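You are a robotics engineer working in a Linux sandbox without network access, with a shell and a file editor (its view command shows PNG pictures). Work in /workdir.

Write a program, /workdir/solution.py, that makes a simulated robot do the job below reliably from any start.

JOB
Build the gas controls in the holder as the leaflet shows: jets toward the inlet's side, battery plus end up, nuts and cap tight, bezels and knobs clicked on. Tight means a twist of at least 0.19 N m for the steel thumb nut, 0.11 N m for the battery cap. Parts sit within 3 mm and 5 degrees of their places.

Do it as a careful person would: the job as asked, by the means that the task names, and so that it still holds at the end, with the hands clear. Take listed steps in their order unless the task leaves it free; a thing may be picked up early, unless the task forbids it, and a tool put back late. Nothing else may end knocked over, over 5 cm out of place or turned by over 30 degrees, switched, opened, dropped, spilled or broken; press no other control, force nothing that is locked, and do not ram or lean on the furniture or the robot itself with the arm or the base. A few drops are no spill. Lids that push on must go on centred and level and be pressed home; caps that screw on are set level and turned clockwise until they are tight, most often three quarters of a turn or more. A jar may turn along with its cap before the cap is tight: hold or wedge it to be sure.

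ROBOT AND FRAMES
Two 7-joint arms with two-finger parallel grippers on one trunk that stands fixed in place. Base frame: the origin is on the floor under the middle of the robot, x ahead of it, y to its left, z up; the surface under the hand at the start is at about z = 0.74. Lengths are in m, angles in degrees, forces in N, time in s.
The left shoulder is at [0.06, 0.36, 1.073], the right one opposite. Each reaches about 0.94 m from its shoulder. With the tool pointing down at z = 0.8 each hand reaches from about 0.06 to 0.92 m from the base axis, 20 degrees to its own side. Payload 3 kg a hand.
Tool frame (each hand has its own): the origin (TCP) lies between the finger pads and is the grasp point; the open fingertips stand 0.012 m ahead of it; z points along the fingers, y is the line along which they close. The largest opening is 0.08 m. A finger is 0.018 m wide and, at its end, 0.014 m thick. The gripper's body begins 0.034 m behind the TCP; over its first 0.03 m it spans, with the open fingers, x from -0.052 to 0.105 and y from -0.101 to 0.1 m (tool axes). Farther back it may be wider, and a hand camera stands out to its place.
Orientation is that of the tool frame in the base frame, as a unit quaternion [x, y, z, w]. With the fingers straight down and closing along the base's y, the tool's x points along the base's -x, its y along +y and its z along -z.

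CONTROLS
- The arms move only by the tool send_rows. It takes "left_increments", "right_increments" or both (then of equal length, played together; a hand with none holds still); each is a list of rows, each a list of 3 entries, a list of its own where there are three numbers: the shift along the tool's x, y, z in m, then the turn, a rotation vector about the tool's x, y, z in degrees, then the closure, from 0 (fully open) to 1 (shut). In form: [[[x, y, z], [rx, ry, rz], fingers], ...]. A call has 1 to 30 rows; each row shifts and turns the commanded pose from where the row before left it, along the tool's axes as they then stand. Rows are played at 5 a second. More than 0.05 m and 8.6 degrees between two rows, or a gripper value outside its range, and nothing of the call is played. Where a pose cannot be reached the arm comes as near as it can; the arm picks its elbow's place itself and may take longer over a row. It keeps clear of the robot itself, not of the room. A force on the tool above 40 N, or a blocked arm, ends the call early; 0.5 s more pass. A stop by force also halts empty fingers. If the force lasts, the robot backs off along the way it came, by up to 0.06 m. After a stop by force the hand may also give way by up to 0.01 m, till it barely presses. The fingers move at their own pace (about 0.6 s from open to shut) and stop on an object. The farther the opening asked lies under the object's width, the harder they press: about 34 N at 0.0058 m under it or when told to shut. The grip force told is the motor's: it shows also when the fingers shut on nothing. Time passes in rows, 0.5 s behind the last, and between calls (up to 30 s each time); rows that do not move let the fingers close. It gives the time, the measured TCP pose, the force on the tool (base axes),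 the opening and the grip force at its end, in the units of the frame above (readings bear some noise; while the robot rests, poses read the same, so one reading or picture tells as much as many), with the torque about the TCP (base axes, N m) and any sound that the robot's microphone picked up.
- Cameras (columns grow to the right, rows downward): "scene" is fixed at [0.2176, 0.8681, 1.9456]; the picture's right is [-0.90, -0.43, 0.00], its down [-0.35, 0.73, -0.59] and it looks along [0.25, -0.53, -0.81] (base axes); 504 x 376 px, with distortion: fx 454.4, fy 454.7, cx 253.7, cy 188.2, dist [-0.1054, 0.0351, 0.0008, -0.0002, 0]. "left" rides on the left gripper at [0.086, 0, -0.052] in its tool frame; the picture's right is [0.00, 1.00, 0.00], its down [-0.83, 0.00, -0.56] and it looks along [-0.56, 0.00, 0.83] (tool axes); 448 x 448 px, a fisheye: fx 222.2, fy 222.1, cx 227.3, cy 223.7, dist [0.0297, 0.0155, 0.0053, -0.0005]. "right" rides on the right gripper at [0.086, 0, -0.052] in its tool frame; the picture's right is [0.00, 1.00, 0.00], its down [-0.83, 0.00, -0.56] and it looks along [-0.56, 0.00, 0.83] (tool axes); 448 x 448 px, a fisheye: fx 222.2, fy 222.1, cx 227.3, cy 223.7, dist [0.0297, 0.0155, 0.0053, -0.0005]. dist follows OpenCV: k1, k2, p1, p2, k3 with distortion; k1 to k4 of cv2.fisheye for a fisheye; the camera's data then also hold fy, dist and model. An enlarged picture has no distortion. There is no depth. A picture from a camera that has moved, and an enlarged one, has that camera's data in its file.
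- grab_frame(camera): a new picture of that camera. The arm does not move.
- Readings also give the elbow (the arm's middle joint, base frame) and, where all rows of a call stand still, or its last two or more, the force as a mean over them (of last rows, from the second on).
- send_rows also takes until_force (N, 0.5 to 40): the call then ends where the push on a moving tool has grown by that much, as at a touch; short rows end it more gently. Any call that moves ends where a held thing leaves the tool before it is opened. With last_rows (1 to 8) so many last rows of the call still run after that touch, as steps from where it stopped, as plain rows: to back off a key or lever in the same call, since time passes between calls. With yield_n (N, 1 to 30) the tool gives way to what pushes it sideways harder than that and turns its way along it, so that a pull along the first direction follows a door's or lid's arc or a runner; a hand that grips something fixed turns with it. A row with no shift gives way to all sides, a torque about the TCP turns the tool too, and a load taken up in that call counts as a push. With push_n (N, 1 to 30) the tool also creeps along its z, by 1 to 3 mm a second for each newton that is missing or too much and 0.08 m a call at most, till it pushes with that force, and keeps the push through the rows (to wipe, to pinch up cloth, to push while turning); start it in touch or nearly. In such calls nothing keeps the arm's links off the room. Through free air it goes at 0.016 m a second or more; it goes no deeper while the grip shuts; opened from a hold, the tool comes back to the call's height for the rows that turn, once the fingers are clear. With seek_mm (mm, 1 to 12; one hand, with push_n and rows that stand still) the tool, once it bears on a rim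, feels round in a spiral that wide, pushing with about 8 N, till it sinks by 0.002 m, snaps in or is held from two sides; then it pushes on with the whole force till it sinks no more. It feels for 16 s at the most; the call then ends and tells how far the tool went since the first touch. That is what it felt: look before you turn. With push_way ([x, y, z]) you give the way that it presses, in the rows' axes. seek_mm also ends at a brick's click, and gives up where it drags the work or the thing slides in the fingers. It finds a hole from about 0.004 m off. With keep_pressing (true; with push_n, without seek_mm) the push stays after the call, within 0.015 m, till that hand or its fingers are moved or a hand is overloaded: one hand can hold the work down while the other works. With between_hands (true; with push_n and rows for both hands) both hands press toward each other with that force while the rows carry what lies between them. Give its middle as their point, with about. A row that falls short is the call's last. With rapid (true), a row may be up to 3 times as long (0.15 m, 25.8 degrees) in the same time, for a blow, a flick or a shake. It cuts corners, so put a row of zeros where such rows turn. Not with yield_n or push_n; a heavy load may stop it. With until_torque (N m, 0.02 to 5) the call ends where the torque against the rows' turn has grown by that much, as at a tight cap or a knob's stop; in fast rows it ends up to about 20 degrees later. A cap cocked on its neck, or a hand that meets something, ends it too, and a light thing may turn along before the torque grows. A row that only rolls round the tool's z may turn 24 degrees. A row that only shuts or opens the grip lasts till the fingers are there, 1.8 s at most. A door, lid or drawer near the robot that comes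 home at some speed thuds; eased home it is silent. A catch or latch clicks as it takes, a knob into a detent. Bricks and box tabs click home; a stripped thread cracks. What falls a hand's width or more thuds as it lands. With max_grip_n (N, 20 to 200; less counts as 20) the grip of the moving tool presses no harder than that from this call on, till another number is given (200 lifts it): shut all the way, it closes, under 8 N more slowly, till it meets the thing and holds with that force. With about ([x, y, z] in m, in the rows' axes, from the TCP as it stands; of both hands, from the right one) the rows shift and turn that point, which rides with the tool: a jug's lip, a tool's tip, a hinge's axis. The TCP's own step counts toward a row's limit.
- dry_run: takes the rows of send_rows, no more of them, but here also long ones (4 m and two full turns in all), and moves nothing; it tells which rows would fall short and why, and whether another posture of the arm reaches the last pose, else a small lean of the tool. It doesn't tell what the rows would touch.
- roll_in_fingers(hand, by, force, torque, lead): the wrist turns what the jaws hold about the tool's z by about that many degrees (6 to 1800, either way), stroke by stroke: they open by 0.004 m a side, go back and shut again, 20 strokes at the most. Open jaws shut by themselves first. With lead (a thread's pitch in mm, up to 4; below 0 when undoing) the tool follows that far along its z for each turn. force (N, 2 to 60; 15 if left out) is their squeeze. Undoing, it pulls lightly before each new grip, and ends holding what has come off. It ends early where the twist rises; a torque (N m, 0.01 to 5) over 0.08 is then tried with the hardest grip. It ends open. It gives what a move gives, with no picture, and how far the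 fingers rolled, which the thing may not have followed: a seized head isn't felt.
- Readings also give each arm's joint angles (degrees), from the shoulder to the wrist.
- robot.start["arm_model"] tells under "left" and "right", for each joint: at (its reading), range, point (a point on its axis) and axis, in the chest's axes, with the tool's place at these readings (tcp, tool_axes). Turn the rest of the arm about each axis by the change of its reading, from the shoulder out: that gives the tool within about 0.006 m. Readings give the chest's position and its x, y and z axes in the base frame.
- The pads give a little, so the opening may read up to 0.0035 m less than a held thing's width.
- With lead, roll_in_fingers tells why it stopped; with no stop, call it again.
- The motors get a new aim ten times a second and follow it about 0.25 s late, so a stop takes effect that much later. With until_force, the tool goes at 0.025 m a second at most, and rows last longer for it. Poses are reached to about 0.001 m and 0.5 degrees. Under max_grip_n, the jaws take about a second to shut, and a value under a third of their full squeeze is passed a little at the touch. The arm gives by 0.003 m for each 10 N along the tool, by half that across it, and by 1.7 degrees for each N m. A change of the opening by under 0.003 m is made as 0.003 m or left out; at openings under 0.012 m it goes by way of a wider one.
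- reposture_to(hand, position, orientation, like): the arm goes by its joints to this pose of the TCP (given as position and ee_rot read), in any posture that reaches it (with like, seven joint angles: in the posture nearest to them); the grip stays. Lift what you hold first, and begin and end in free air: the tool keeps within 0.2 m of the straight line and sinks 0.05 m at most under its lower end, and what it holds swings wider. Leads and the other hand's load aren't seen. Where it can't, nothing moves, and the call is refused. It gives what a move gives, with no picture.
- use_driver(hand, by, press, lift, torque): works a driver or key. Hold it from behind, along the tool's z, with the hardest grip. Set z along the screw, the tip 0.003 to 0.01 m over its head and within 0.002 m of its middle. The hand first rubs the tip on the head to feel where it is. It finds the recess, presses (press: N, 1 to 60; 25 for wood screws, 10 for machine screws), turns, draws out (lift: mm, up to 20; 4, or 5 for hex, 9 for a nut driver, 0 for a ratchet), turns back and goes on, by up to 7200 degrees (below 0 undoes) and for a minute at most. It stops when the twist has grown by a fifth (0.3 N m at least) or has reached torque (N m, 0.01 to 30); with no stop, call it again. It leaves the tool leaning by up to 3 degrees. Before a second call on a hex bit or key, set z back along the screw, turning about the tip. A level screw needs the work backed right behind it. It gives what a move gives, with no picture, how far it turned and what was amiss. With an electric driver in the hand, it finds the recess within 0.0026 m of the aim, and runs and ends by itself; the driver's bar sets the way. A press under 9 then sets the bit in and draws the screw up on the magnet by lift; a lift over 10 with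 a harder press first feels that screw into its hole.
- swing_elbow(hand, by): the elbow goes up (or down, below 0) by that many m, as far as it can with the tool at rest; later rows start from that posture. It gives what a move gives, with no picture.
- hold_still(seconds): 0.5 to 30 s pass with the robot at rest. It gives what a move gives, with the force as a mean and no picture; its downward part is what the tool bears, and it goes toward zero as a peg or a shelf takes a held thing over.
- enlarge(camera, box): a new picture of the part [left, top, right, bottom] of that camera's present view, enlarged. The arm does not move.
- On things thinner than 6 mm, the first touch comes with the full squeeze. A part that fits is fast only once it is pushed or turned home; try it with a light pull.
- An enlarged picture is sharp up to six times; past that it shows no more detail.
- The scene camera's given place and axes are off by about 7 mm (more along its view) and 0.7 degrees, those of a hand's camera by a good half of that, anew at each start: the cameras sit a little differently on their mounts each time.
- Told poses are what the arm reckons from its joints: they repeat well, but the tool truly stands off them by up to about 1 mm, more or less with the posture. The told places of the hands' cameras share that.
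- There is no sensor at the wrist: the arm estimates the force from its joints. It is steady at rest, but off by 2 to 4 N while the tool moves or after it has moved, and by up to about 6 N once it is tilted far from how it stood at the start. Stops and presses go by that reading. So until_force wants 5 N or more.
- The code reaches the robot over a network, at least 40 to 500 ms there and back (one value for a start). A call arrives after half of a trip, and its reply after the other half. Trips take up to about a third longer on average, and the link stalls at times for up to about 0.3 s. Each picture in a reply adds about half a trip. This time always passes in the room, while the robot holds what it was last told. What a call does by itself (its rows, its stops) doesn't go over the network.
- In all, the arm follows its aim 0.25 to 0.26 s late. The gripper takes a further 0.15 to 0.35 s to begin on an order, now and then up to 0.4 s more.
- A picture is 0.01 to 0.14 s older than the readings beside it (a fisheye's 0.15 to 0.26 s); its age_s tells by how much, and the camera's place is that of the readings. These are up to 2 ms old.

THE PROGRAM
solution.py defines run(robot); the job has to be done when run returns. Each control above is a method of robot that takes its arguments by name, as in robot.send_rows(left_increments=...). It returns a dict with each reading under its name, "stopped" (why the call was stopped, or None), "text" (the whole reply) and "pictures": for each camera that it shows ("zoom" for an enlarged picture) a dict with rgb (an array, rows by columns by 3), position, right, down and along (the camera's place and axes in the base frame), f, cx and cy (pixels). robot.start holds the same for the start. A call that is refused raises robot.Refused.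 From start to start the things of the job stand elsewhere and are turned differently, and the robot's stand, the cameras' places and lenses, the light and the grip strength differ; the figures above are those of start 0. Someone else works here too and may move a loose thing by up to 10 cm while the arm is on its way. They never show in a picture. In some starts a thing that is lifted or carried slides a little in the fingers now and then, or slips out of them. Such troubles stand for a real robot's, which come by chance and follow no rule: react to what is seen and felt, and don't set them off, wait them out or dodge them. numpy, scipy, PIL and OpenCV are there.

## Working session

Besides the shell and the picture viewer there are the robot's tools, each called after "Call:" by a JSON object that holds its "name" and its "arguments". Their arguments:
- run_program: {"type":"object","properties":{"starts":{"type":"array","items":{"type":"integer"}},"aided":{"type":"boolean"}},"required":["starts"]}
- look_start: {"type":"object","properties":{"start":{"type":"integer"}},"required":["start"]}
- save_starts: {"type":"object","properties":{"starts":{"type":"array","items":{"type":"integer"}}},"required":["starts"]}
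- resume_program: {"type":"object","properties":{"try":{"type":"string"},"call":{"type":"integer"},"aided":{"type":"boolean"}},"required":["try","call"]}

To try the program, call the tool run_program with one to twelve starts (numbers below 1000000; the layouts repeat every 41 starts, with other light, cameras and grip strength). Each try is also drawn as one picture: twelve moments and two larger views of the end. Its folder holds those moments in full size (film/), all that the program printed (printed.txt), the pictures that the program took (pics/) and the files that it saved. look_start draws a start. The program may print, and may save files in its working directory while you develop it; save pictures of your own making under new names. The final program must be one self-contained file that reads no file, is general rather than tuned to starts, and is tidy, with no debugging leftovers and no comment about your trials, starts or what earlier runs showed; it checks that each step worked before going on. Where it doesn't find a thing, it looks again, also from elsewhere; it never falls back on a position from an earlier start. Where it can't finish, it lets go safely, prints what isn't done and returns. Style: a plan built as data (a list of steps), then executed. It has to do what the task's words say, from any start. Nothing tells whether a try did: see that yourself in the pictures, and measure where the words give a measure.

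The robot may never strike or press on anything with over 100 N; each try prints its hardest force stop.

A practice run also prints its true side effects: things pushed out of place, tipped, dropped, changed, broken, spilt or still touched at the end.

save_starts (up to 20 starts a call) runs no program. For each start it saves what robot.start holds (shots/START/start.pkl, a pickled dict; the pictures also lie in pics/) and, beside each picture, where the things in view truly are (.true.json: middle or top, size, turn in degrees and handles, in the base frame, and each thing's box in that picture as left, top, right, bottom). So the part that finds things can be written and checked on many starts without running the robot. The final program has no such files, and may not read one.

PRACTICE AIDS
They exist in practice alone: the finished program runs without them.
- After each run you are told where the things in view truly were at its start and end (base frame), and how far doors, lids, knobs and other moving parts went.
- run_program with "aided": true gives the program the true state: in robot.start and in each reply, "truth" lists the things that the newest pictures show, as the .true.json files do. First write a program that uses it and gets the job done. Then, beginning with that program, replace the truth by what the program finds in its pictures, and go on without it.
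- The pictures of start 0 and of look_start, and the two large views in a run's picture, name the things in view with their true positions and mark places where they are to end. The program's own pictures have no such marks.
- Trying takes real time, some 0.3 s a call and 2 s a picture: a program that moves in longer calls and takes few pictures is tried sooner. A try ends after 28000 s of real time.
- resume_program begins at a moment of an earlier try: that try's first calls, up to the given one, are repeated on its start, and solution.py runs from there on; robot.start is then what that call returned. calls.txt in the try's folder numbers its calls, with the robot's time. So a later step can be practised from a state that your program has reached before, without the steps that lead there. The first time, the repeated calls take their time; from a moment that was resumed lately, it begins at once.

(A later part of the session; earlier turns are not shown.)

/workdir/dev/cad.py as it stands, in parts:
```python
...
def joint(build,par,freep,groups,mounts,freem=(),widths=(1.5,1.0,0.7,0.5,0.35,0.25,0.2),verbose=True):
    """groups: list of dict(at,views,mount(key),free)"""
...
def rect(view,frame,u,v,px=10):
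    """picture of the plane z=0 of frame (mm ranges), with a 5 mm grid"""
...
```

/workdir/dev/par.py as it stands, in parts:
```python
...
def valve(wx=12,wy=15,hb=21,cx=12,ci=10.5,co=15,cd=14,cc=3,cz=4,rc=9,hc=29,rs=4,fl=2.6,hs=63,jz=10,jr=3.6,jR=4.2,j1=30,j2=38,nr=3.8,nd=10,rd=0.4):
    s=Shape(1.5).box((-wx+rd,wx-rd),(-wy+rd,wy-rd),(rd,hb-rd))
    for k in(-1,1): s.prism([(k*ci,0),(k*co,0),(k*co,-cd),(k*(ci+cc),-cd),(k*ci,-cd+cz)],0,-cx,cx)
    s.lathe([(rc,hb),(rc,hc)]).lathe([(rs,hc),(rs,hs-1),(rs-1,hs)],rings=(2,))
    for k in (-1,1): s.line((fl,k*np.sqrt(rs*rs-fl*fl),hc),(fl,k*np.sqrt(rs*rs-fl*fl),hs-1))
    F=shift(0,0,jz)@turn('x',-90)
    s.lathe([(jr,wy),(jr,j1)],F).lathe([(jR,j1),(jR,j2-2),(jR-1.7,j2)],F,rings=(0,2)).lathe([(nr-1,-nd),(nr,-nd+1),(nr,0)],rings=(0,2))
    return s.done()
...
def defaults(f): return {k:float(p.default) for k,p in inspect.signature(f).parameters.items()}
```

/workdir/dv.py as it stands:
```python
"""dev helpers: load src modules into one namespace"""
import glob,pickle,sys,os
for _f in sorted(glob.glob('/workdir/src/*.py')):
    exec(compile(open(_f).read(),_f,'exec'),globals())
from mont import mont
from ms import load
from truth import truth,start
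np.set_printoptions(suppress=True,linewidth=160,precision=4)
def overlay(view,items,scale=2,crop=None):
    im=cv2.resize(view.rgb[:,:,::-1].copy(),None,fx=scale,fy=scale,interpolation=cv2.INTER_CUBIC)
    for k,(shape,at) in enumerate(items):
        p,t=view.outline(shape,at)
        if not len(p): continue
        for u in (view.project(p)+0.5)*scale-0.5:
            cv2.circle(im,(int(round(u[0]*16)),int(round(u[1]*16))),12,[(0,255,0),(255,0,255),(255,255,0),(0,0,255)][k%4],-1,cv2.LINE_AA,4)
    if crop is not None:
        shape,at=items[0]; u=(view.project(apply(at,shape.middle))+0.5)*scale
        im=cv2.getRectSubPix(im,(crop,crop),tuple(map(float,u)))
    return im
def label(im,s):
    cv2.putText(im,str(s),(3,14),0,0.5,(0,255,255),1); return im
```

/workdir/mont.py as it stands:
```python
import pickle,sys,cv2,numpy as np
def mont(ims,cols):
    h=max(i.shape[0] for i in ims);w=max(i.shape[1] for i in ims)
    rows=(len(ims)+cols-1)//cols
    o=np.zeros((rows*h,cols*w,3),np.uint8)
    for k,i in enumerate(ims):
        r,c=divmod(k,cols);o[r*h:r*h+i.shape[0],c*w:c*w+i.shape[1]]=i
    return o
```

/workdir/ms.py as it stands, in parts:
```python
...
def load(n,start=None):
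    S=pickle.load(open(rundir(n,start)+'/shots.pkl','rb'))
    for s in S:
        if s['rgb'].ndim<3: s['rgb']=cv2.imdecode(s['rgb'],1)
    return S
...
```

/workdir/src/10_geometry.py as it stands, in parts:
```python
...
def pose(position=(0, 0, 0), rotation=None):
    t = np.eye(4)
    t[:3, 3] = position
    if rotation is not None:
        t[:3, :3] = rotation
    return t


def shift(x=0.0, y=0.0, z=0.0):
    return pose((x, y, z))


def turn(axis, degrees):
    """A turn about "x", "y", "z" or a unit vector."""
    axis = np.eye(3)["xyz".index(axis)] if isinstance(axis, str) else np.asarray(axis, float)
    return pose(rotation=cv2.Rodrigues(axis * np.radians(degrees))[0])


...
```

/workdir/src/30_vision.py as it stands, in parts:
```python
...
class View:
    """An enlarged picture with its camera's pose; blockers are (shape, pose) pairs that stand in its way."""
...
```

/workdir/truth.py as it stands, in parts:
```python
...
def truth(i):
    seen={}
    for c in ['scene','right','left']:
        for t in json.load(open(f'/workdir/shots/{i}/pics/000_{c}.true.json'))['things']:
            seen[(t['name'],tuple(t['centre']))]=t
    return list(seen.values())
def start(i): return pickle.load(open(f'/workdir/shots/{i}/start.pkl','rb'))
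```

```bash
cd /workdir && cat dev/cad.py dev/par.py dev/c2.py ms.py mm.py
```

```text
from dv import *
def all_edges(sh,eye):
    P,T,ok=[sh.points],[sh.tangents],[np.ones(len(sh.points),bool)]
    if len(sh.cones):
        c=sh.cones; centre,axis,radius,slope=c[:,:3],c[:,3:6],c[:,6:7],c[:,7:8]
        h=((eye-centre)*axis).sum(1,keepdims=True); out=eye-centre-h*axis
        cos=(radius+slope*h)/np.linalg.norm(out,axis=1,keepdims=True); sin=np.sqrt(1-np.clip(cos,-1,1)**2)
        for s in(-1,1):
            sp=cos*unit(out)+s*sin*np.cross(axis,unit(out)); P.append(centre+radius*sp);T.append(unit(axis+slope*sp));ok.append(abs(cos[:,0])<0.98)
    return np.vstack(P),np.vstack(T),np.concatenate(ok)
def joint(build,par,freep,groups,mounts,freem=(),widths=(1.5,1.0,0.7,0.5,0.35,0.25,0.2),verbose=True):
    """groups: list of dict(at,views,mount(key),free)"""
    par=dict(par)
    for w in widths:
      for rep in range(3):
        sh=build(**par); D=[]
        for k in freep:
            for e in (1e-3,-1e-3):
                s2=build(**{**par,k:par[k]+e})
                if len(s2.points)==len(sh.points) and len(s2.cones)==len(sh.cones): break
            D.append((s2,e))
        n=len(freep)+6*len(groups)+6*len(freem); H=np.zeros((n,n)); g=np.zeros(n); sup=[];rs=[]
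        for gi,G in enumerate(groups):
            at=G['at']; c=apply(at,sh.middle)
            for v in G['views']:
                v.camera=v.told@mounts[G['mount']]
                eye=apply(inverse(at),v.eye); P,T,ok=all_edges(sh,eye)
                ok&=~sh.hides(P,eye)&(np.abs((T*unit(eye-P)).sum(1))<0.97); W=apply(at,P); ok&=v.shows(W)
                if ok.sum()<3: continue
                W=W[ok]; uv,nn,sl=v.normals(W,T[ok]@at[:3,:3].T); sc=np.median(np.linalg.norm(sl,axis=1))
                off,wt=v.nearest_edges(uv,nn,max(w*MM*sc,1.0)); sl=sl/sc; off=off/sc*1000
                J=np.zeros((len(W),n))
                for j,(s2,e) in enumerate(D):
                    P2=all_edges(s2,eye)[0]
                    if len(P2)==len(P): J[:,j]=((((P2-P)[ok]/e*1000)@at[:3,:3].T)*sl).sum(1)
                o=len(freep)+6*gi; J[:,o:o+6]=np.c_[sl,np.cross(W-c,sl)*1000/20]*np.isin(range(6),G.get('free',range(6)))
                if G['mount'] in freem:
                    o=len(freep)+6*len(groups)+6*freem.index(G['mount']); C=v.camera[:3,:3]
                    J[:,o:o+6]=-np.c_[sl@C,np.cross(W-v.eye,sl)@C*1000/200]
                H+=J.T*wt@J; g+=J.T@(wt*off); sup.append(wt); rs.append(off)
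        x=np.linalg.solve(H+np.eye(n)*1.0,g)
        for j,k in enumerate(freep): par[k]+=x[j]
        for gi,G in enumerate(groups):
            d=x[len(freep)+6*gi:][:6]; G['at']=stepped(G['at'],apply(G['at'],sh.middle),np.r_[d[:3]*MM,d[3:]/20])
        for mi,m in enumerate(freem):
            d=x[len(freep)+6*len(groups)+6*mi:][:6]; mounts[m]=mounts[m]@pose(d[:3]*MM,cv2.Rodrigues(d[3:]/200)[0])
    for G in groups:
        for v in G['views']: v.camera=v.told@mounts[G['mount']]
    if verbose:
        sup=np.concatenate(sup);rs=np.concatenate(rs)
        print({k:round(float(v),2) for k,v in par.items()},'support %.2f rms %.3f'%(sup.mean(),np.sqrt((sup*rs**2).sum()/sup.sum())))
        for G in groups: print('  at',G['at'][:3,3],'z',G['at'][:3,2],'head %.2f'%heading(G['at'][:3,0]))
        for m in freem: print('  mount',m,mounts[m][:3,3]*1000,np.degrees(rotation_vector(mounts[m])))
    return par
def rect(view,frame,u,v,px=10):
    """picture of the plane z=0 of frame (mm ranges), with a 5 mm grid"""
    U,V=np.meshgrid(np.arange(u[0],u[1],1/px),np.arange(v[1],v[0],-1/px))
    im=sample(view.rgb,view.project(apply(frame,np.stack([U,V,0*U],-1)*MM)))[:,:,::-1].astype(np.float32)
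    im=(255*(im/255)**0.7).astype(np.uint8).copy()
    for a in range(int(np.ceil(u[0]/5))*5,u[1],5):
        for b in range(int(np.ceil(v[0]/5))*5,v[1],5): cv2.circle(im,(int((a-u[0])*px),int((v[1]-b)*px)),1,(0,255,0),-1)
        cv2.putText(im,str(a),(int((a-u[0])*px)-8,im.shape[0]-4),0,0.35,(0,255,255),1)
    for b in range(int(np.ceil(v[0]/5))*5,v[1],5): cv2.putText(im,str(b),(0,int((v[1]-b)*px)+4),0,0.35,(0,255,255),1)
    return im
from dev.cad import *
def holder(e=172.6,ln=24,wall=11,wo=18.5,wi=10.6,zb=12,zf=26,zt=41,zc=36,ch=3.5,bw=35,bl=205,sx=194,sy=24,sr=3.6,sz=13):
    s=Shape(1.5)
    s.box((-bl,bl),(-bw,bw),(0,zb),False).line((bl,bw,zb),(bl,-bw,zb),(-bl,-bw,zb),(-bl,bw,zb),(bl,bw,zb))
    for k in(-1,1):
        s.box((k*(e-ln),k*(e+wall)),(-wo,wo),(zb,zf))
        s.prism([(k*e,zf),(k*(e+wall),zf),(k*(e+wall),zt),(k*(e+ch),zt),(k*e,zc)],1,-wo,wo)
        for j in(-1,1):
            s.prism([(j*wi,zf),(j*wo,zf),(j*wo,zt),(j*(wi+ch),zt),(j*wi,zc)],0,k*(e-ln),k*e)
            s.ring(sr,sz,shift(k*sx,j*sy))
    return s.done()
def manifold(l=172,w=10,h=20,sx=160,sr=3,sh=68,hr=4.4,p=70,ix=-138,r1=8,y1=18,r2=6,y2=34,zt=56):
    s=Shape(1.5).box((-l,l),(-w,w),(0,h))
    for k in(-1,1): s.lathe([(sr,h),(sr,zt),(sr-.1,sh-1),(sr-1,sh)],shift(k*sx),rings=(0,1,3))
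    for k in(-1.5,-.5,.5): s.ring(hr,h,shift(k*p))
    F=shift(ix,0,h/2)@turn('x',-90)
    s.lathe([(r1,w),(r1,y1)],F).lathe([(r2,y1),(r2,y2-1.5),(r2-1.5,y2)],F,rings=(0,2))
    return s.done()
def strip(l=178,w=29,h=21,t=2,hr=13,sr=3.7,sx=160,p=70,tr=11,th=45,ti=7.6,tx=105):
    s=Shape(1.5).box((-l,l),(-w,w),(h-t,h),False).line((l,w,h),(l,-w,h),(-l,-w,h),(-l,w,h),(l,w,h))
    for k in(-1,1):
        s.box((-l,l),(k*w,k*(w-t)),(0,h-t),False).line((l,k*w,h),(l,k*w,0),(-l,k*w,0),(-l,k*w,h)).ring(sr,h,shift(k*sx))
    for k in(-1.5,-.5,.5): s.ring(hr,h,shift(k*p))
    s.lathe([(tr,h),(tr,th)],shift(tx)).ring(ti,th,shift(tx))
    return s.done()
def valve(wx=12,wy=15,hb=21,cx=12,ci=10.5,co=15,cd=14,cc=3,cz=4,rc=9,hc=29,rs=4,fl=2.6,hs=63,jz=10,jr=3.6,jR=4.2,j1=30,j2=38,nr=3.8,nd=10,rd=0.4):
    s=Shape(1.5).box((-wx+rd,wx-rd),(-wy+rd,wy-rd),(rd,hb-rd))
    for k in(-1,1): s.prism([(k*ci,0),(k*co,0),(k*co,-cd),(k*(ci+cc),-cd),(k*ci,-cd+cz)],0,-cx,cx)
    s.lathe([(rc,hb),(rc,hc)]).lathe([(rs,hc),(rs,hs-1),(rs-1,hs)],rings=(2,))
    for k in (-1,1): s.line((fl,k*np.sqrt(rs*rs-fl*fl),hc),(fl,k*np.sqrt(rs*rs-fl*fl),hs-1))
    F=shift(0,0,jz)@turn('x',-90)
    s.lathe([(jr,wy),(jr,j1)],F).lathe([(jR,j1),(jR,j2-2),(jR-1.7,j2)],F,rings=(0,2)).lathe([(nr-1,-nd),(nr,-nd+1),(nr,0)],rings=(0,2))
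    return s.done()
def spacer(r=7.2,h=36,ri=4.4,rb=3.4,c=1.2): return Shape(1).lathe([(r,0),(r,h)]).ring(ri,h).ring(ri,0).done()
def nut(r=12.4,z0=4.5,h=15,rb=8,ri=3.1,rj=3.8,rt=12): return Shape(1).lathe([(rt,z0),(r,z0+.6),(r,h-.6),(rt,h)],rings=(0,3)).lathe([(rb,0),(rb,z0)]).ring(ri,h).ring(rj,0).done()
def battery(r=7,h=48.5,zc=36,rn=2.6,hn=50,rt=6.5): return Shape(1).lathe([(r,0),(r,zc),(r,h-.5),(rt,h)],rings=(0,1,3)).lathe([(rn,h),(rn,hn)],rings=(1,)).done()
def cap(r=15,h=22,rt=13.5,ht=24,rr=9,hr=26,ri=11): return Shape(1).lathe([(r,0),(r,h),(rt,ht)]).lathe([(rr,ht),(rr,hr)]).ring(ri,0).done()
def bezel(r=24,z0=6,z1=10,rt=21,h=14,ri=9,rs=12.7,rj=9): return Shape(1).lathe([(r,z0),(r,z1),(rt,h)],rings=(0,2)).lathe([(rs,0),(rs,z0)],rings=(0,)).ring(ri,h).ring(rj,0).done()
def knob(r=19,z1=3,r2=17,z2=5,r3=16,z3=24.5,rt=14.2,h=26.5,ri=5.2,p0=3,p1=14.5,pw=1,pz=27):
    s=Shape(1).lathe([(r,0),(r,z1),(r2,z2)],rings=(0,)).lathe([(r2,z2),(r3,z3),(rt,h)],rings=(2,)).ring(ri,0)
    return s.line((-p1,pw,pz),(-p0,pw,pz),(-p0,-pw,pz),(-p1,-pw,pz)).done()
import inspect
def defaults(f): return {k:float(p.default) for k,p in inspect.signature(f).parameters.items()}
from dev.par import *
S=load(5); S8=load('8:0')
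mounts={'L':np.load('dev/mount0_left.npy'),'R':np.eye(4)}
VL=[View(s) for s in S if s.get('tag')=='seat']+[View(s) for s in S8[13:18]]
VR=[View(s) for s in S8[49:54]]
H=pose((0.6391,0.088,0.74))@turn('z',-90)
G=[dict(at=H,views=VL,mount='L',free=(0,1,2,5))]
p=defaults(holder)
p=joint(holder,p,[k for k in p if k not in('e','zb')],G,mounts,('L',))
G.append(dict(at=G[0]['at'],views=VR,mount='R',free=(0,1,2)))
joint(holder,p,[],G[1:],mounts,('R',),widths=(4,3,2,1.5,1,.7,.5,.3,.2))
ims=[overlay(v,[(holder(**p),G[0]['at'])],1) for v in (VL[1],VL[9])]+[overlay(VR[2],[(holder(**p),G[1]['at'])],1)]
pickle.dump(mounts,open('dev/mounts0.pkl','wb'))
G=[dict(at=pose((0.738,0.1,0.74))@turn('z',-91),views=[View(s) for s in S if s.get('tag')=='manifold']+[View(s) for s in S8[18:23]],mount='L',free=(0,1,2,5))]
p=defaults(manifold); p=joint(manifold,p,[k for k in p if k not in('sx',)],G,mounts)
ims.append(overlay(G[0]['views'][3],[(manifold(**p),G[0]['at'])],1))
G=[dict(at=G[0]['at'],views=[View(s) for s in S8[54:59]],mount='R',free=(0,1,2))]; joint(manifold,p,[],G,mounts)
G=[dict(at=pose((0.85,0.124,0.74))@turn('z',-91),views=[View(s) for s in S8[10:13]],mount='L',free=(0,1,5))]
p=defaults(strip); p=joint(strip,p,['l','w','h','hr','sr','p'],G,mounts,widths=(3,2,1.5,1,.7,.5,.3,.2))
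ims.append(overlay(G[0]['views'][1],[(strip(**p),G[0]['at'])],1))
G=[dict(at=G[0]['at'],views=[View(S8[48])],mount='R',free=(0,1))]; p=joint(strip,p,['tr','th','ti','tx'],G,mounts)
ims.append(overlay(G[0]['views'][0],[(strip(**p),G[0]['at'])],1))
for f,idx,m,at,fix in ((nut,range(0,5),'L',pose((0.673,0.557,0.74)),('rj','h')),(spacer,range(5,10),'L',pose((0.748,0.559,0.74)),('rb','c')),(knob,range(23,28),'R',pose((0.695,-0.196,0.754))@turn('z',-172),('ri',)),
   (bezel,range(28,33),'R',pose((0.626,-0.277,0.754)),('rj','h','rs')),(cap,range(38,43),'R',pose((0.757,-0.137,0.754)),('ri',)),(battery,range(43,48),'R',pose((0.474,-0.168,0.74)),())):
    G=[dict(at=at,views=[View(S8[i]) for i in idx],mount=m,free=(0,1,2,5) if f is knob else (0,1,2))]; p=defaults(f); print(f.__name__)
    joint(f,p,[],G,mounts,verbose=False); p=joint(f,p,[k for k in p if k not in fix],G,mounts,widths=(1,.7,.5,.35,.25,.2))
    ims.append(overlay(G[0]['views'][1],[(f(**p),G[0]['at'])],1))
cv2.imwrite('v/a.png',mont(ims,4))
import sys,glob,pickle,cv2
from mont import *
def rundir(n,start=None):
    if ":" in str(n): n,start=str(n).split(":")
    d=sorted(glob.glob(f'/workdir/runs/{int(n):03d}_*'))
    if start is not None: d=[x for x in d if x.endswith(f'start{start}')]
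    return d[0]
def load(n,start=None):
    S=pickle.load(open(rundir(n,start)+'/shots.pkl','rb'))
    for s in S:
        if s['rgb'].ndim<3: s['rgb']=cv2.imdecode(s['rgb'],1)
    return S
if __name__=='__main__':
    S=load(sys.argv[1]); tags=sys.argv[2].split(','); sc=float(sys.argv[4]) if len(sys.argv)>4 else 1
    ims=[]
    for i,s in enumerate(S):
        if any(s.get('tag','').startswith(t) or str(i)==t for t in tags):
            im=cv2.resize(s['rgb'][:,:,::-1].copy(),None,fx=sc,fy=sc,interpolation=cv2.INTER_AREA); cv2.putText(im,str(i),(3,14),0,0.5,(0,255,255),1); ims.append(im)
    cv2.imwrite('v/a.png',mont(ims,int(sys.argv[3])))
import sys,glob,cv2
from mont import *
d=sys.argv[1]; a,b=int(sys.argv[2]),int(sys.argv[3]); cols=int(sys.argv[4]) if len(sys.argv)>4 else 4
out=sys.argv[5] if len(sys.argv)>5 else 'v/a.png'
if not d.startswith('runs'): d=glob.glob(f'runs/{int(d):03d}_*')[0]
f=[x for x in sorted(glob.glob(d+'/pics/*.png'),key=lambda x:int(x.split('/')[-1].split('_')[0])) if a<=int(x.split('/')[-1].split('_')[0])<=b]
ims=[]
for x in f:
    im=cv2.imread(x); cv2.putText(im,x.split('/')[-1][:-4],(3,14),0,0.5,(0,255,255),1); ims.append(im)
print(len(f))
cv2.imwrite(out,mont(ims,cols))
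```

View /workdir/start0/pics/000_scene.png

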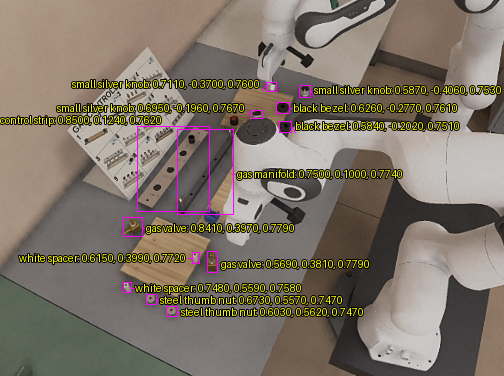

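```bash
cd /workdir && cat truth.py && ./py -c "
from dv import *
import json
for t in truth(0): print(t)
print(start(0).keys())
" ; ls shots/0 shots/0/pics; ls runs runs/008_start0
```

```text
import json,pickle,numpy as np
def truth(i):
    seen={}
    for c in ['scene','right','left']:
        for t in json.load(open(f'/workdir/shots/{i}/pics/000_{c}.true.json'))['things']:
            seen[(t['name'],tuple(t['centre']))]=t
    return list(seen.values())
def start(i): return pickle.load(open(f'/workdir/shots/{i}/start.pkl','rb'))
{'name': 'gas manifold', 'centre': [0.75, 0.1, 0.774], 'size': [0.344, 0.044, 0.068], 'yaw': -91.0, 'tilt': 0, 'foot_top_z': [0.74, 0.808], 'box': [60, 253, 184, 285]}
{'name': 'control strip', 'centre': [0.85, 0.124, 0.762], 'size': [0.356, 0.058, 0.045], 'yaw': -91.0, 'tilt': 0, 'foot_top_z': [0.74, 0.785], 'box': [83, 277, 199, 305]}
{'name': 'gas valve', 'centre': [0.582, 0.19, 0.779], 'size': [0.024, 0.053, 0.077], 'yaw': -75.0, 'tilt': 0, 'foot_top_z': [0.74, 0.817], 'box': [121, 198, 143, 227]}
{'name': 'gas valve', 'centre': [0.569, 0.381, 0.779], 'size': [0.024, 0.053, 0.077], 'yaw': -159.0, 'tilt': 0, 'foot_top_z': [0.74, 0.817], 'box': [212, 195, 241, 225]}
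{'name': 'gas valve', 'centre': [0.841, 0.397, 0.779], 'size': [0.024, 0.053, 0.077], 'yaw': -25.0, 'tilt': 0, 'foot_top_z': [0.74, 0.817], 'box': [221, 285, 241, 312]}
{'name': 'white spacer', 'centre': [0.748, 0.559, 0.758], 'size': [0.015, 0.014, 0.036], 'yaw': -175.0, 'tilt': 0, 'foot_top_z': [0.74, 0.776], 'box': [291, 264, 301, 278]}
{'name': 'white spacer', 'centre': [0.615, 0.399, 0.772], 'size': [0.015, 0.014, 0.036], 'yaw': 92.0, 'tilt': 0, 'foot_top_z': [0.754, 0.79], 'box': [231, 224, 238, 240]}
{'name': 'teal battery', 'centre': [0.474, -0.168, 0.765], 'size': [0.014, 0.014, 0.05], 'yaw': 164.0, 'tilt': 0, 'foot_top_z': [0.74, 0.79], 'box': [-5, 174, 13, 188]}
{'name': 'black bezel', 'centre': [0.584, -0.202, 0.751], 'size': [0.048, 0.048, 0.014], 'yaw': 80.0, 'tilt': 20, 'foot_top_z': [0.734, 0.767], 'box': [10, 206, 23, 224]}
{'name': 'small silver knob', 'centre': [0.587, -0.406, 0.753], 'size': [0.038, 0.038, 0.027], 'yaw': -74.0, 'tilt': 0, 'foot_top_z': [0.74, 0.767], 'box': [-26, 210, -13, 224]}
{'name': 'black bezel', 'centre': [0.626, -0.277, 0.761], 'size': [0.048, 0.048, 0.014], 'yaw': -7.0, 'tilt': 0, 'foot_top_z': [0.754, 0.768], 'box': [-1, 223, 12, 237]}
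{'name': 'small silver knob', 'centre': [0.695, -0.196, 0.767], 'size': [0.038, 0.038, 0.027], 'yaw': -172.0, 'tilt': 0, 'foot_top_z': [0.754, 0.781], 'box': [24, 241, 39, 257]}
{'name': 'black bezel', 'centre': [0.586, -0.062, 0.75], 'size': [0.048, 0.048, 0.014], 'yaw': 46.0, 'tilt': 14, 'foot_top_z': [0.735, 0.765], 'box': [43, 205, 59, 225]}
{'name': 'small silver knob', 'centre': [0.711, -0.37, 0.76], 'size': [0.038, 0.038, 0.027], 'yaw': 170.0, 'tilt': 25, 'foot_top_z': [0.738, 0.782], 'box': [-3, 242, 9, 256]}
{'name': 'steel thumb nut', 'centre': [0.673, 0.557, 0.747], 'size': [0.025, 0.025, 0.015], 'yaw': 66.0, 'tilt': 0, 'foot_top_z': [0.74, 0.755], 'box': [295, 240, 306, 251]}
{'name': 'steel thumb nut', 'centre': [0.603, 0.562, 0.747], 'size': [0.025, 0.025, 0.015], 'yaw': 17.0, 'tilt': 0, 'foot_top_z': [0.74, 0.755], 'box': [303, 215, 315, 227]}
dict_keys(['stopped', 'text', 't', 'left_position', 'left_ee_rot', 'left_wrist_force', 'left_ft_torque', 'left_finger_gap', 'left_grasp_force', 'left_joint angles', 'left_elbow', 'right_position', 'right_ee_rot', 'right_wrist_force', 'right_ft_torque', 'right_finger_gap', 'right_grasp_force', 'right_joint angles', 'right_elbow', 'chest position', 'chest axes', 'pictures', 'arm_model'])
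shots/0:
pics
start.pkl

shots/0/pics:
000_left.json
000_left.png
000_left.true.json
000_right.json
000_right.png
000_right.true.json
000_scene.json
000_scene.png
000_scene.true.json
runs:
003_start0
004_start0
005_start0
006_start0
007_start0
007_start11
007_start5
008_start0
008_start10
008_start16
008_start5

runs/008_start0:
calls.txt
film
film.png
pics
printed.txt
shots.pkl
solution.py
truth.pkl
```

```bash
cd /workdir && ./py ms.py 5 valve 5 0.7 && ./py -c "
from dv import *
S=load(5)
print([(i,s['tag']) for i,s in enumerate(S)])
"; cp v/a.png v/b.png; ./py ms.py 8:5 valve,nut,cap 5 0.7; ls runs/003_start0/pics runs/004_start0/pics | head -80
```

```text
runs/003_start0/pics:
000_left.json
000_left.png
000_right.json
000_right.png
000_scene.json
000_scene.png
001_zoom.json
001_zoom.png
002_zoom.json
002_zoom.png
003_zoom.json
003_zoom.png
004_zoom.json
004_zoom.png
005_zoom.json
005_zoom.png
006_zoom.json
006_zoom.png
007_zoom.json
007_zoom.png
008_zoom.json
008_zoom.png

runs/004_start0/pics:
000_left.json
000_left.png
000_right.json
000_right.png
000_scene.json
000_scene.png
002_right.json
002_right.png
003_zoom.json
003_zoom.png
004_zoom.json
004_zoom.png
005_zoom.json
005_zoom.png
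006_zoom.json
006_zoom.png
007_zoom.json
007_zoom.png
008_zoom.json
008_zoom.png
009_zoom.json
009_zoom.png
010_zoom.json
010_zoom.png
011_zoom.json
011_zoom.png
014_right.json
014_right.png
015_zoom.json
015_zoom.png
016_zoom.json
016_zoom.png
017_zoom.json
017_zoom.png
018_zoom.json
018_zoom.png
019_zoom.json
019_zoom.png
020_zoom.json
020_zoom.png
023_left.json
023_left.png
024_zoom.json
024_zoom.png
025_zoom.json
025_zoom.png
026_zoom.json
026_zoom.png
027_zoom.json
027_zoom.png
029_zoom.json
029_zoom.png
030_zoom.json
030_zoom.png
031_zoom.jsonTraceback (most recent call last):
  File "<string>", line 4, in <module>
    print([(i,s['tag']) for i,s in enumerate(S)])
              ~^^^^^^^
KeyError: 'tag'
```

View /workdir/v/b.png

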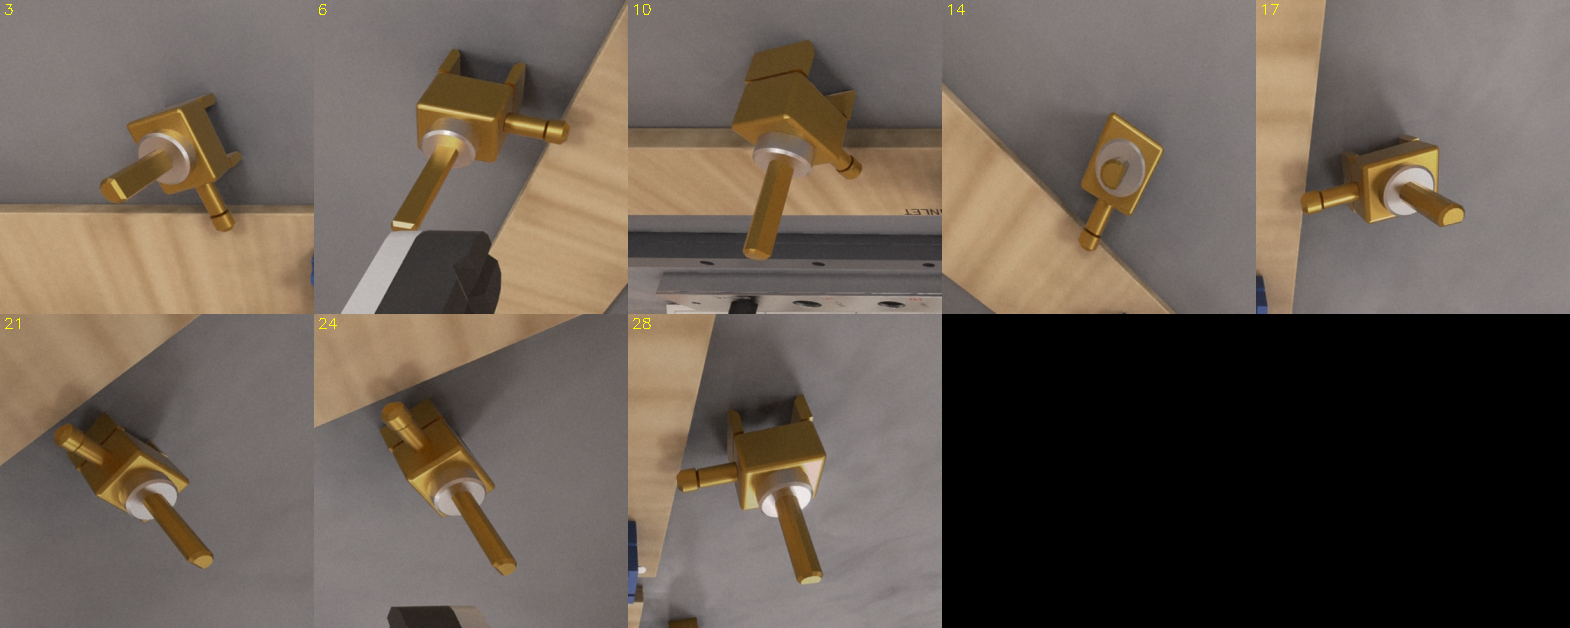

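View /workdir/v/a.png

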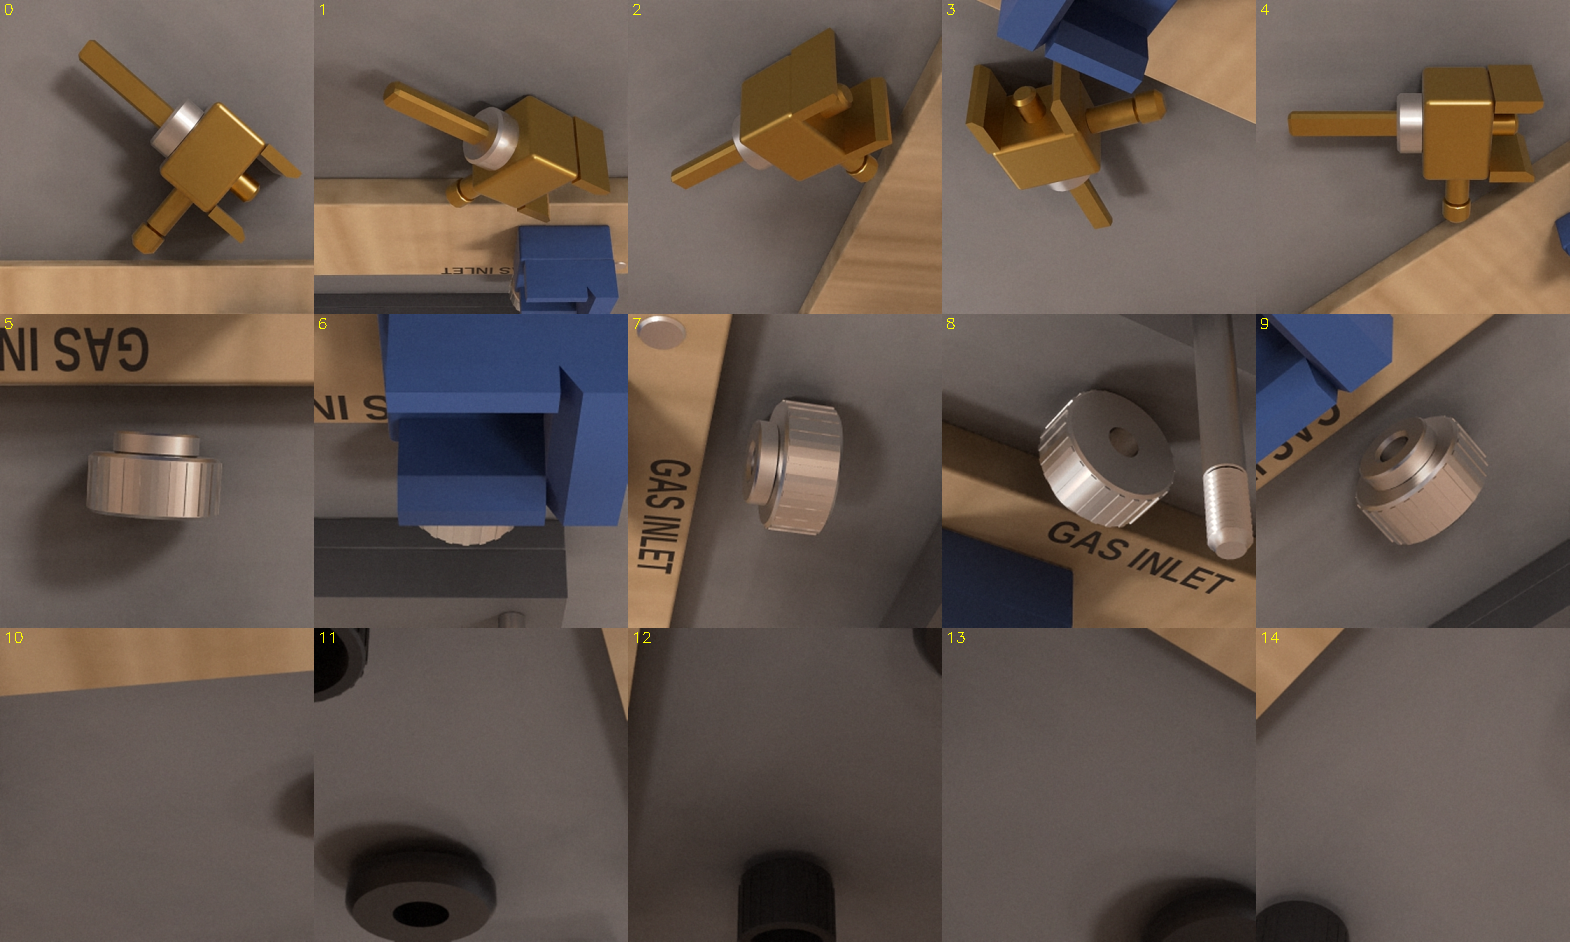

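```bash
cd /workdir && cat > dev/c3.py <<'EOF'
from dev.par import *
S=load(5); S8=load('8:0'); S85=load('8:5')
mounts=pickle.load(open('dev/mounts0.pkl','rb'))
V=[View(s,mounts['L']) for s in S if s.get('tag')=='valve']
at=pose((0.582,0.19,0.754))@turn('z',-75)@shift(0,-0.0115,0)
p=defaults(valve)
ims=[]
for fl in (2.6,-2.6):
    p=defaults(valve); p['fl']=fl
    G=[dict(at=at,views=V,mount='L',free=(0,1,2,5))]
    joint(valve,p,[],G,mounts)
    p=joint(valve,p,[k for k in p if k not in('rd','nr','nd','cd')],G,mounts,widths=(1,.7,.5,.35,.25,.2))
    ims+=[overlay(V[i],[(valve(**p),G[0]['at'])],1.2) for i in (0,1,3,4)]
cv2.imwrite('v/a.png',mont(ims,4))
A=G[0]['at']
cv2.imwrite('v/b.png',mont([rect(V[i],A@shift(0,0,0.063),(-10,10),(-10,10),16) for i in (0,3,4,5,7)],5))
EOF
./py dev/c3.py
```

```text
{'wx': 12.0, 'wy': 15.0, 'hb': 21.0, 'cx': 12.0, 'ci': 10.5, 'co': 15.0, 'cd': 14.0, 'cc': 3.0, 'cz': 4.0, 'rc': 9.0, 'hc': 29.0, 'rs': 4.0, 'fl': 2.6, 'hs': 63.0, 'jz': 10.0, 'jr': 3.6, 'jR': 4.2, 'j1': 30.0, 'j2': 38.0, 'nr': 3.8, 'nd': 10.0, 'rd': 0.4} support 0.33 rms 0.209
  at [0.57   0.1871 0.7531] z [0. 0. 1.] head -75.26
{'wx': 12.02, 'wy': 14.62, 'hb': 19.79, 'cx': 11.93, 'ci': 10.45, 'co': 14.57, 'cd': 14.0, 'cc': 1.96, 'cz': 2.63, 'rc': 9.42, 'hc': 27.54, 'rs': 3.95, 'fl': 2.34, 'hs': 62.99, 'jz': 8.73, 'jr': 3.85, 'jR': 4.53, 'j1': 30.67, 'j2': 38.49, 'nr': 3.8, 'nd': 10.0, 'rd': 0.4} support 0.47 rms 0.162
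  at [0.5701 0.1871 0.7543] z [0. 0. 1.] head -74.71
{'wx': 12.0, 'wy': 15.0, 'hb': 21.0, 'cx': 12.0, 'ci': 10.5, 'co': 15.0, 'cd': 14.0, 'cc': 3.0, 'cz': 4.0, 'rc': 9.0, 'hc': 29.0, 'rs': 4.0, 'fl': -2.6, 'hs': 63.0, 'jz': 10.0, 'jr': 3.6, 'jR': 4.2, 'j1': 30.0, 'j2': 38.0, 'nr': 3.8, 'nd': 10.0, 'rd': 0.4} support 0.35 rms 0.206
  at [0.57   0.1871 0.7531] z [0. 0. 1.] head -75.26
{'wx': 12.03, 'wy': 14.62, 'hb': 19.76, 'cx': 11.95, 'ci': 10.45, 'co': 14.57, 'cd': 14.0, 'cc': 1.95, 'cz': 2.6, 'rc': 9.42, 'hc': 27.53, 'rs': 3.97, 'fl': -2.55, 'hs': 62.97, 'jz': 8.71, 'jr': 3.86, 'jR': 4.53, 'j1': 30.68, 'j2': 38.49, 'nr': 3.8, 'nd': 10.0, 'rd': 0.4} support 0.48 rms 0.164
  at [0.57   0.1872 0.7543] z [0. 0. 1.] head -74.73
```

View /workdir/v/a.png

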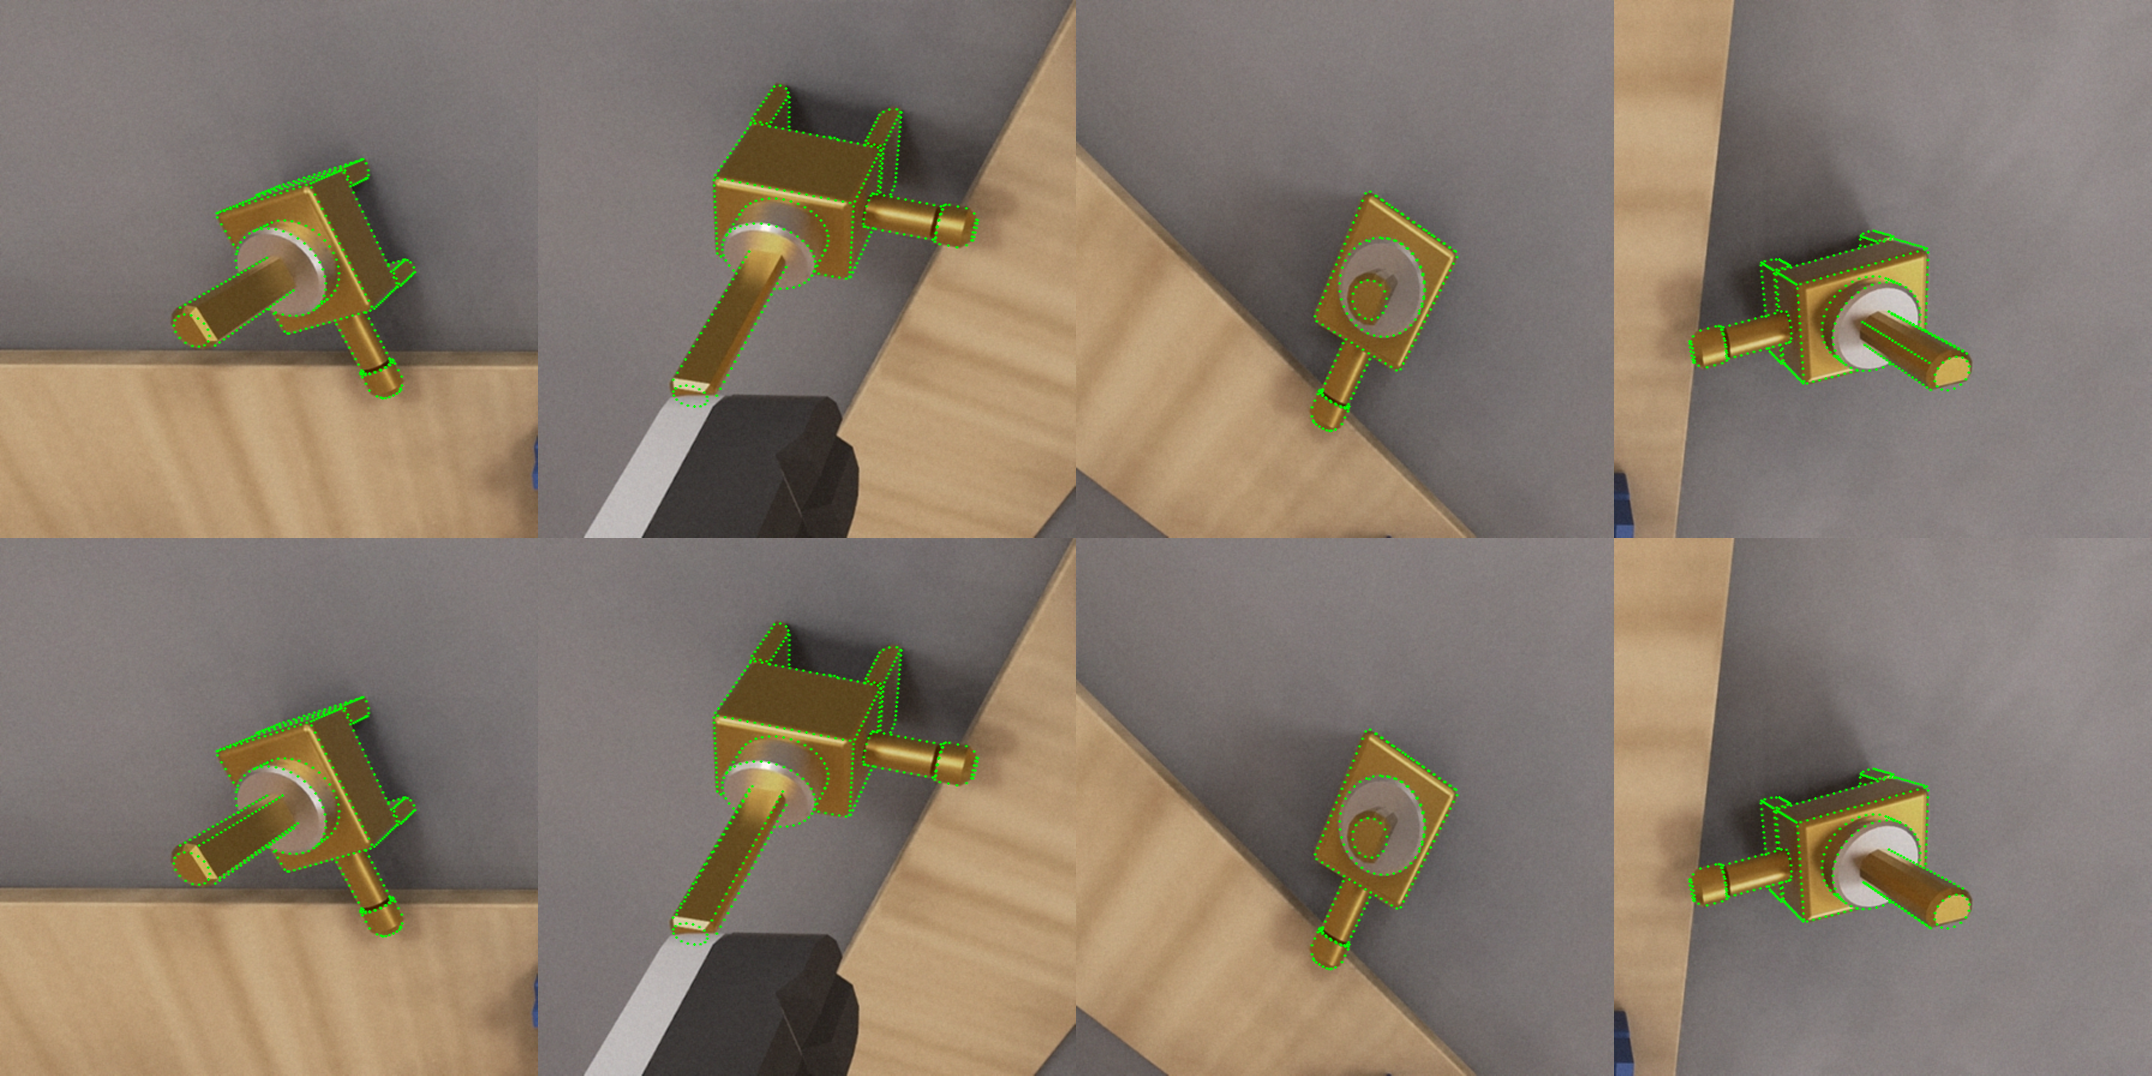

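View /workdir/v/b.png

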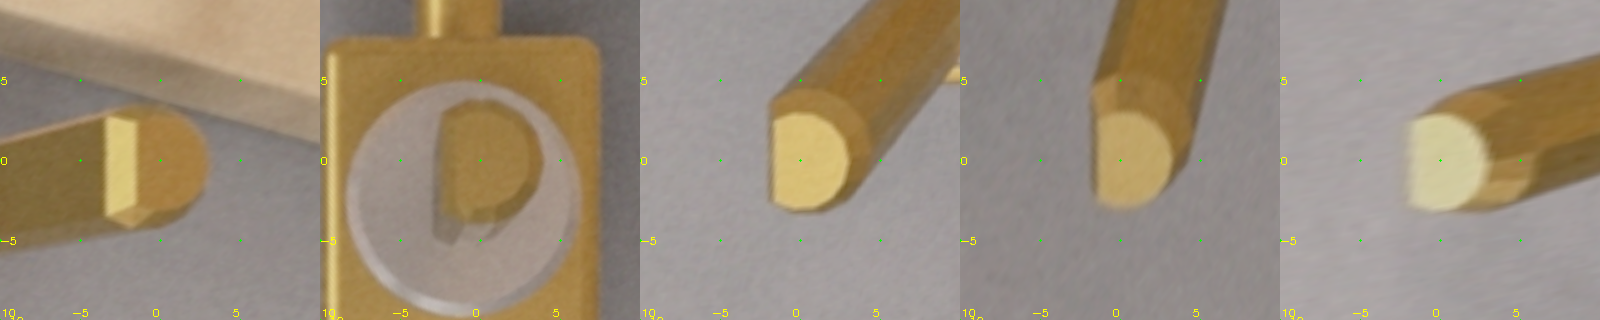

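```bash
cd /workdir && ./py -c "
from dv import *
S=load('8:0'); A=load('8:10'); B=load('8:16')
ims=[S[i]['rgb'][:,:,::-1] for i in (23,24,25,26,27,28,29,33,35,37,38,39,40,44,48)]+[A[i]['rgb'][:,:,::-1] for i in (0,1,2,3,4)]+[B[i]['rgb'][:,:,::-1] for i in (0,1,2,3,4)]
ims=[cv2.resize((255*(i/255.)**0.65).astype(np.uint8),None,fx=0.7,fy=0.7,interpolation=cv2.INTER_AREA) for i in ims]
cv2.imwrite('v/a.png',mont(ims,5))
"
```

```text
(no output)
```

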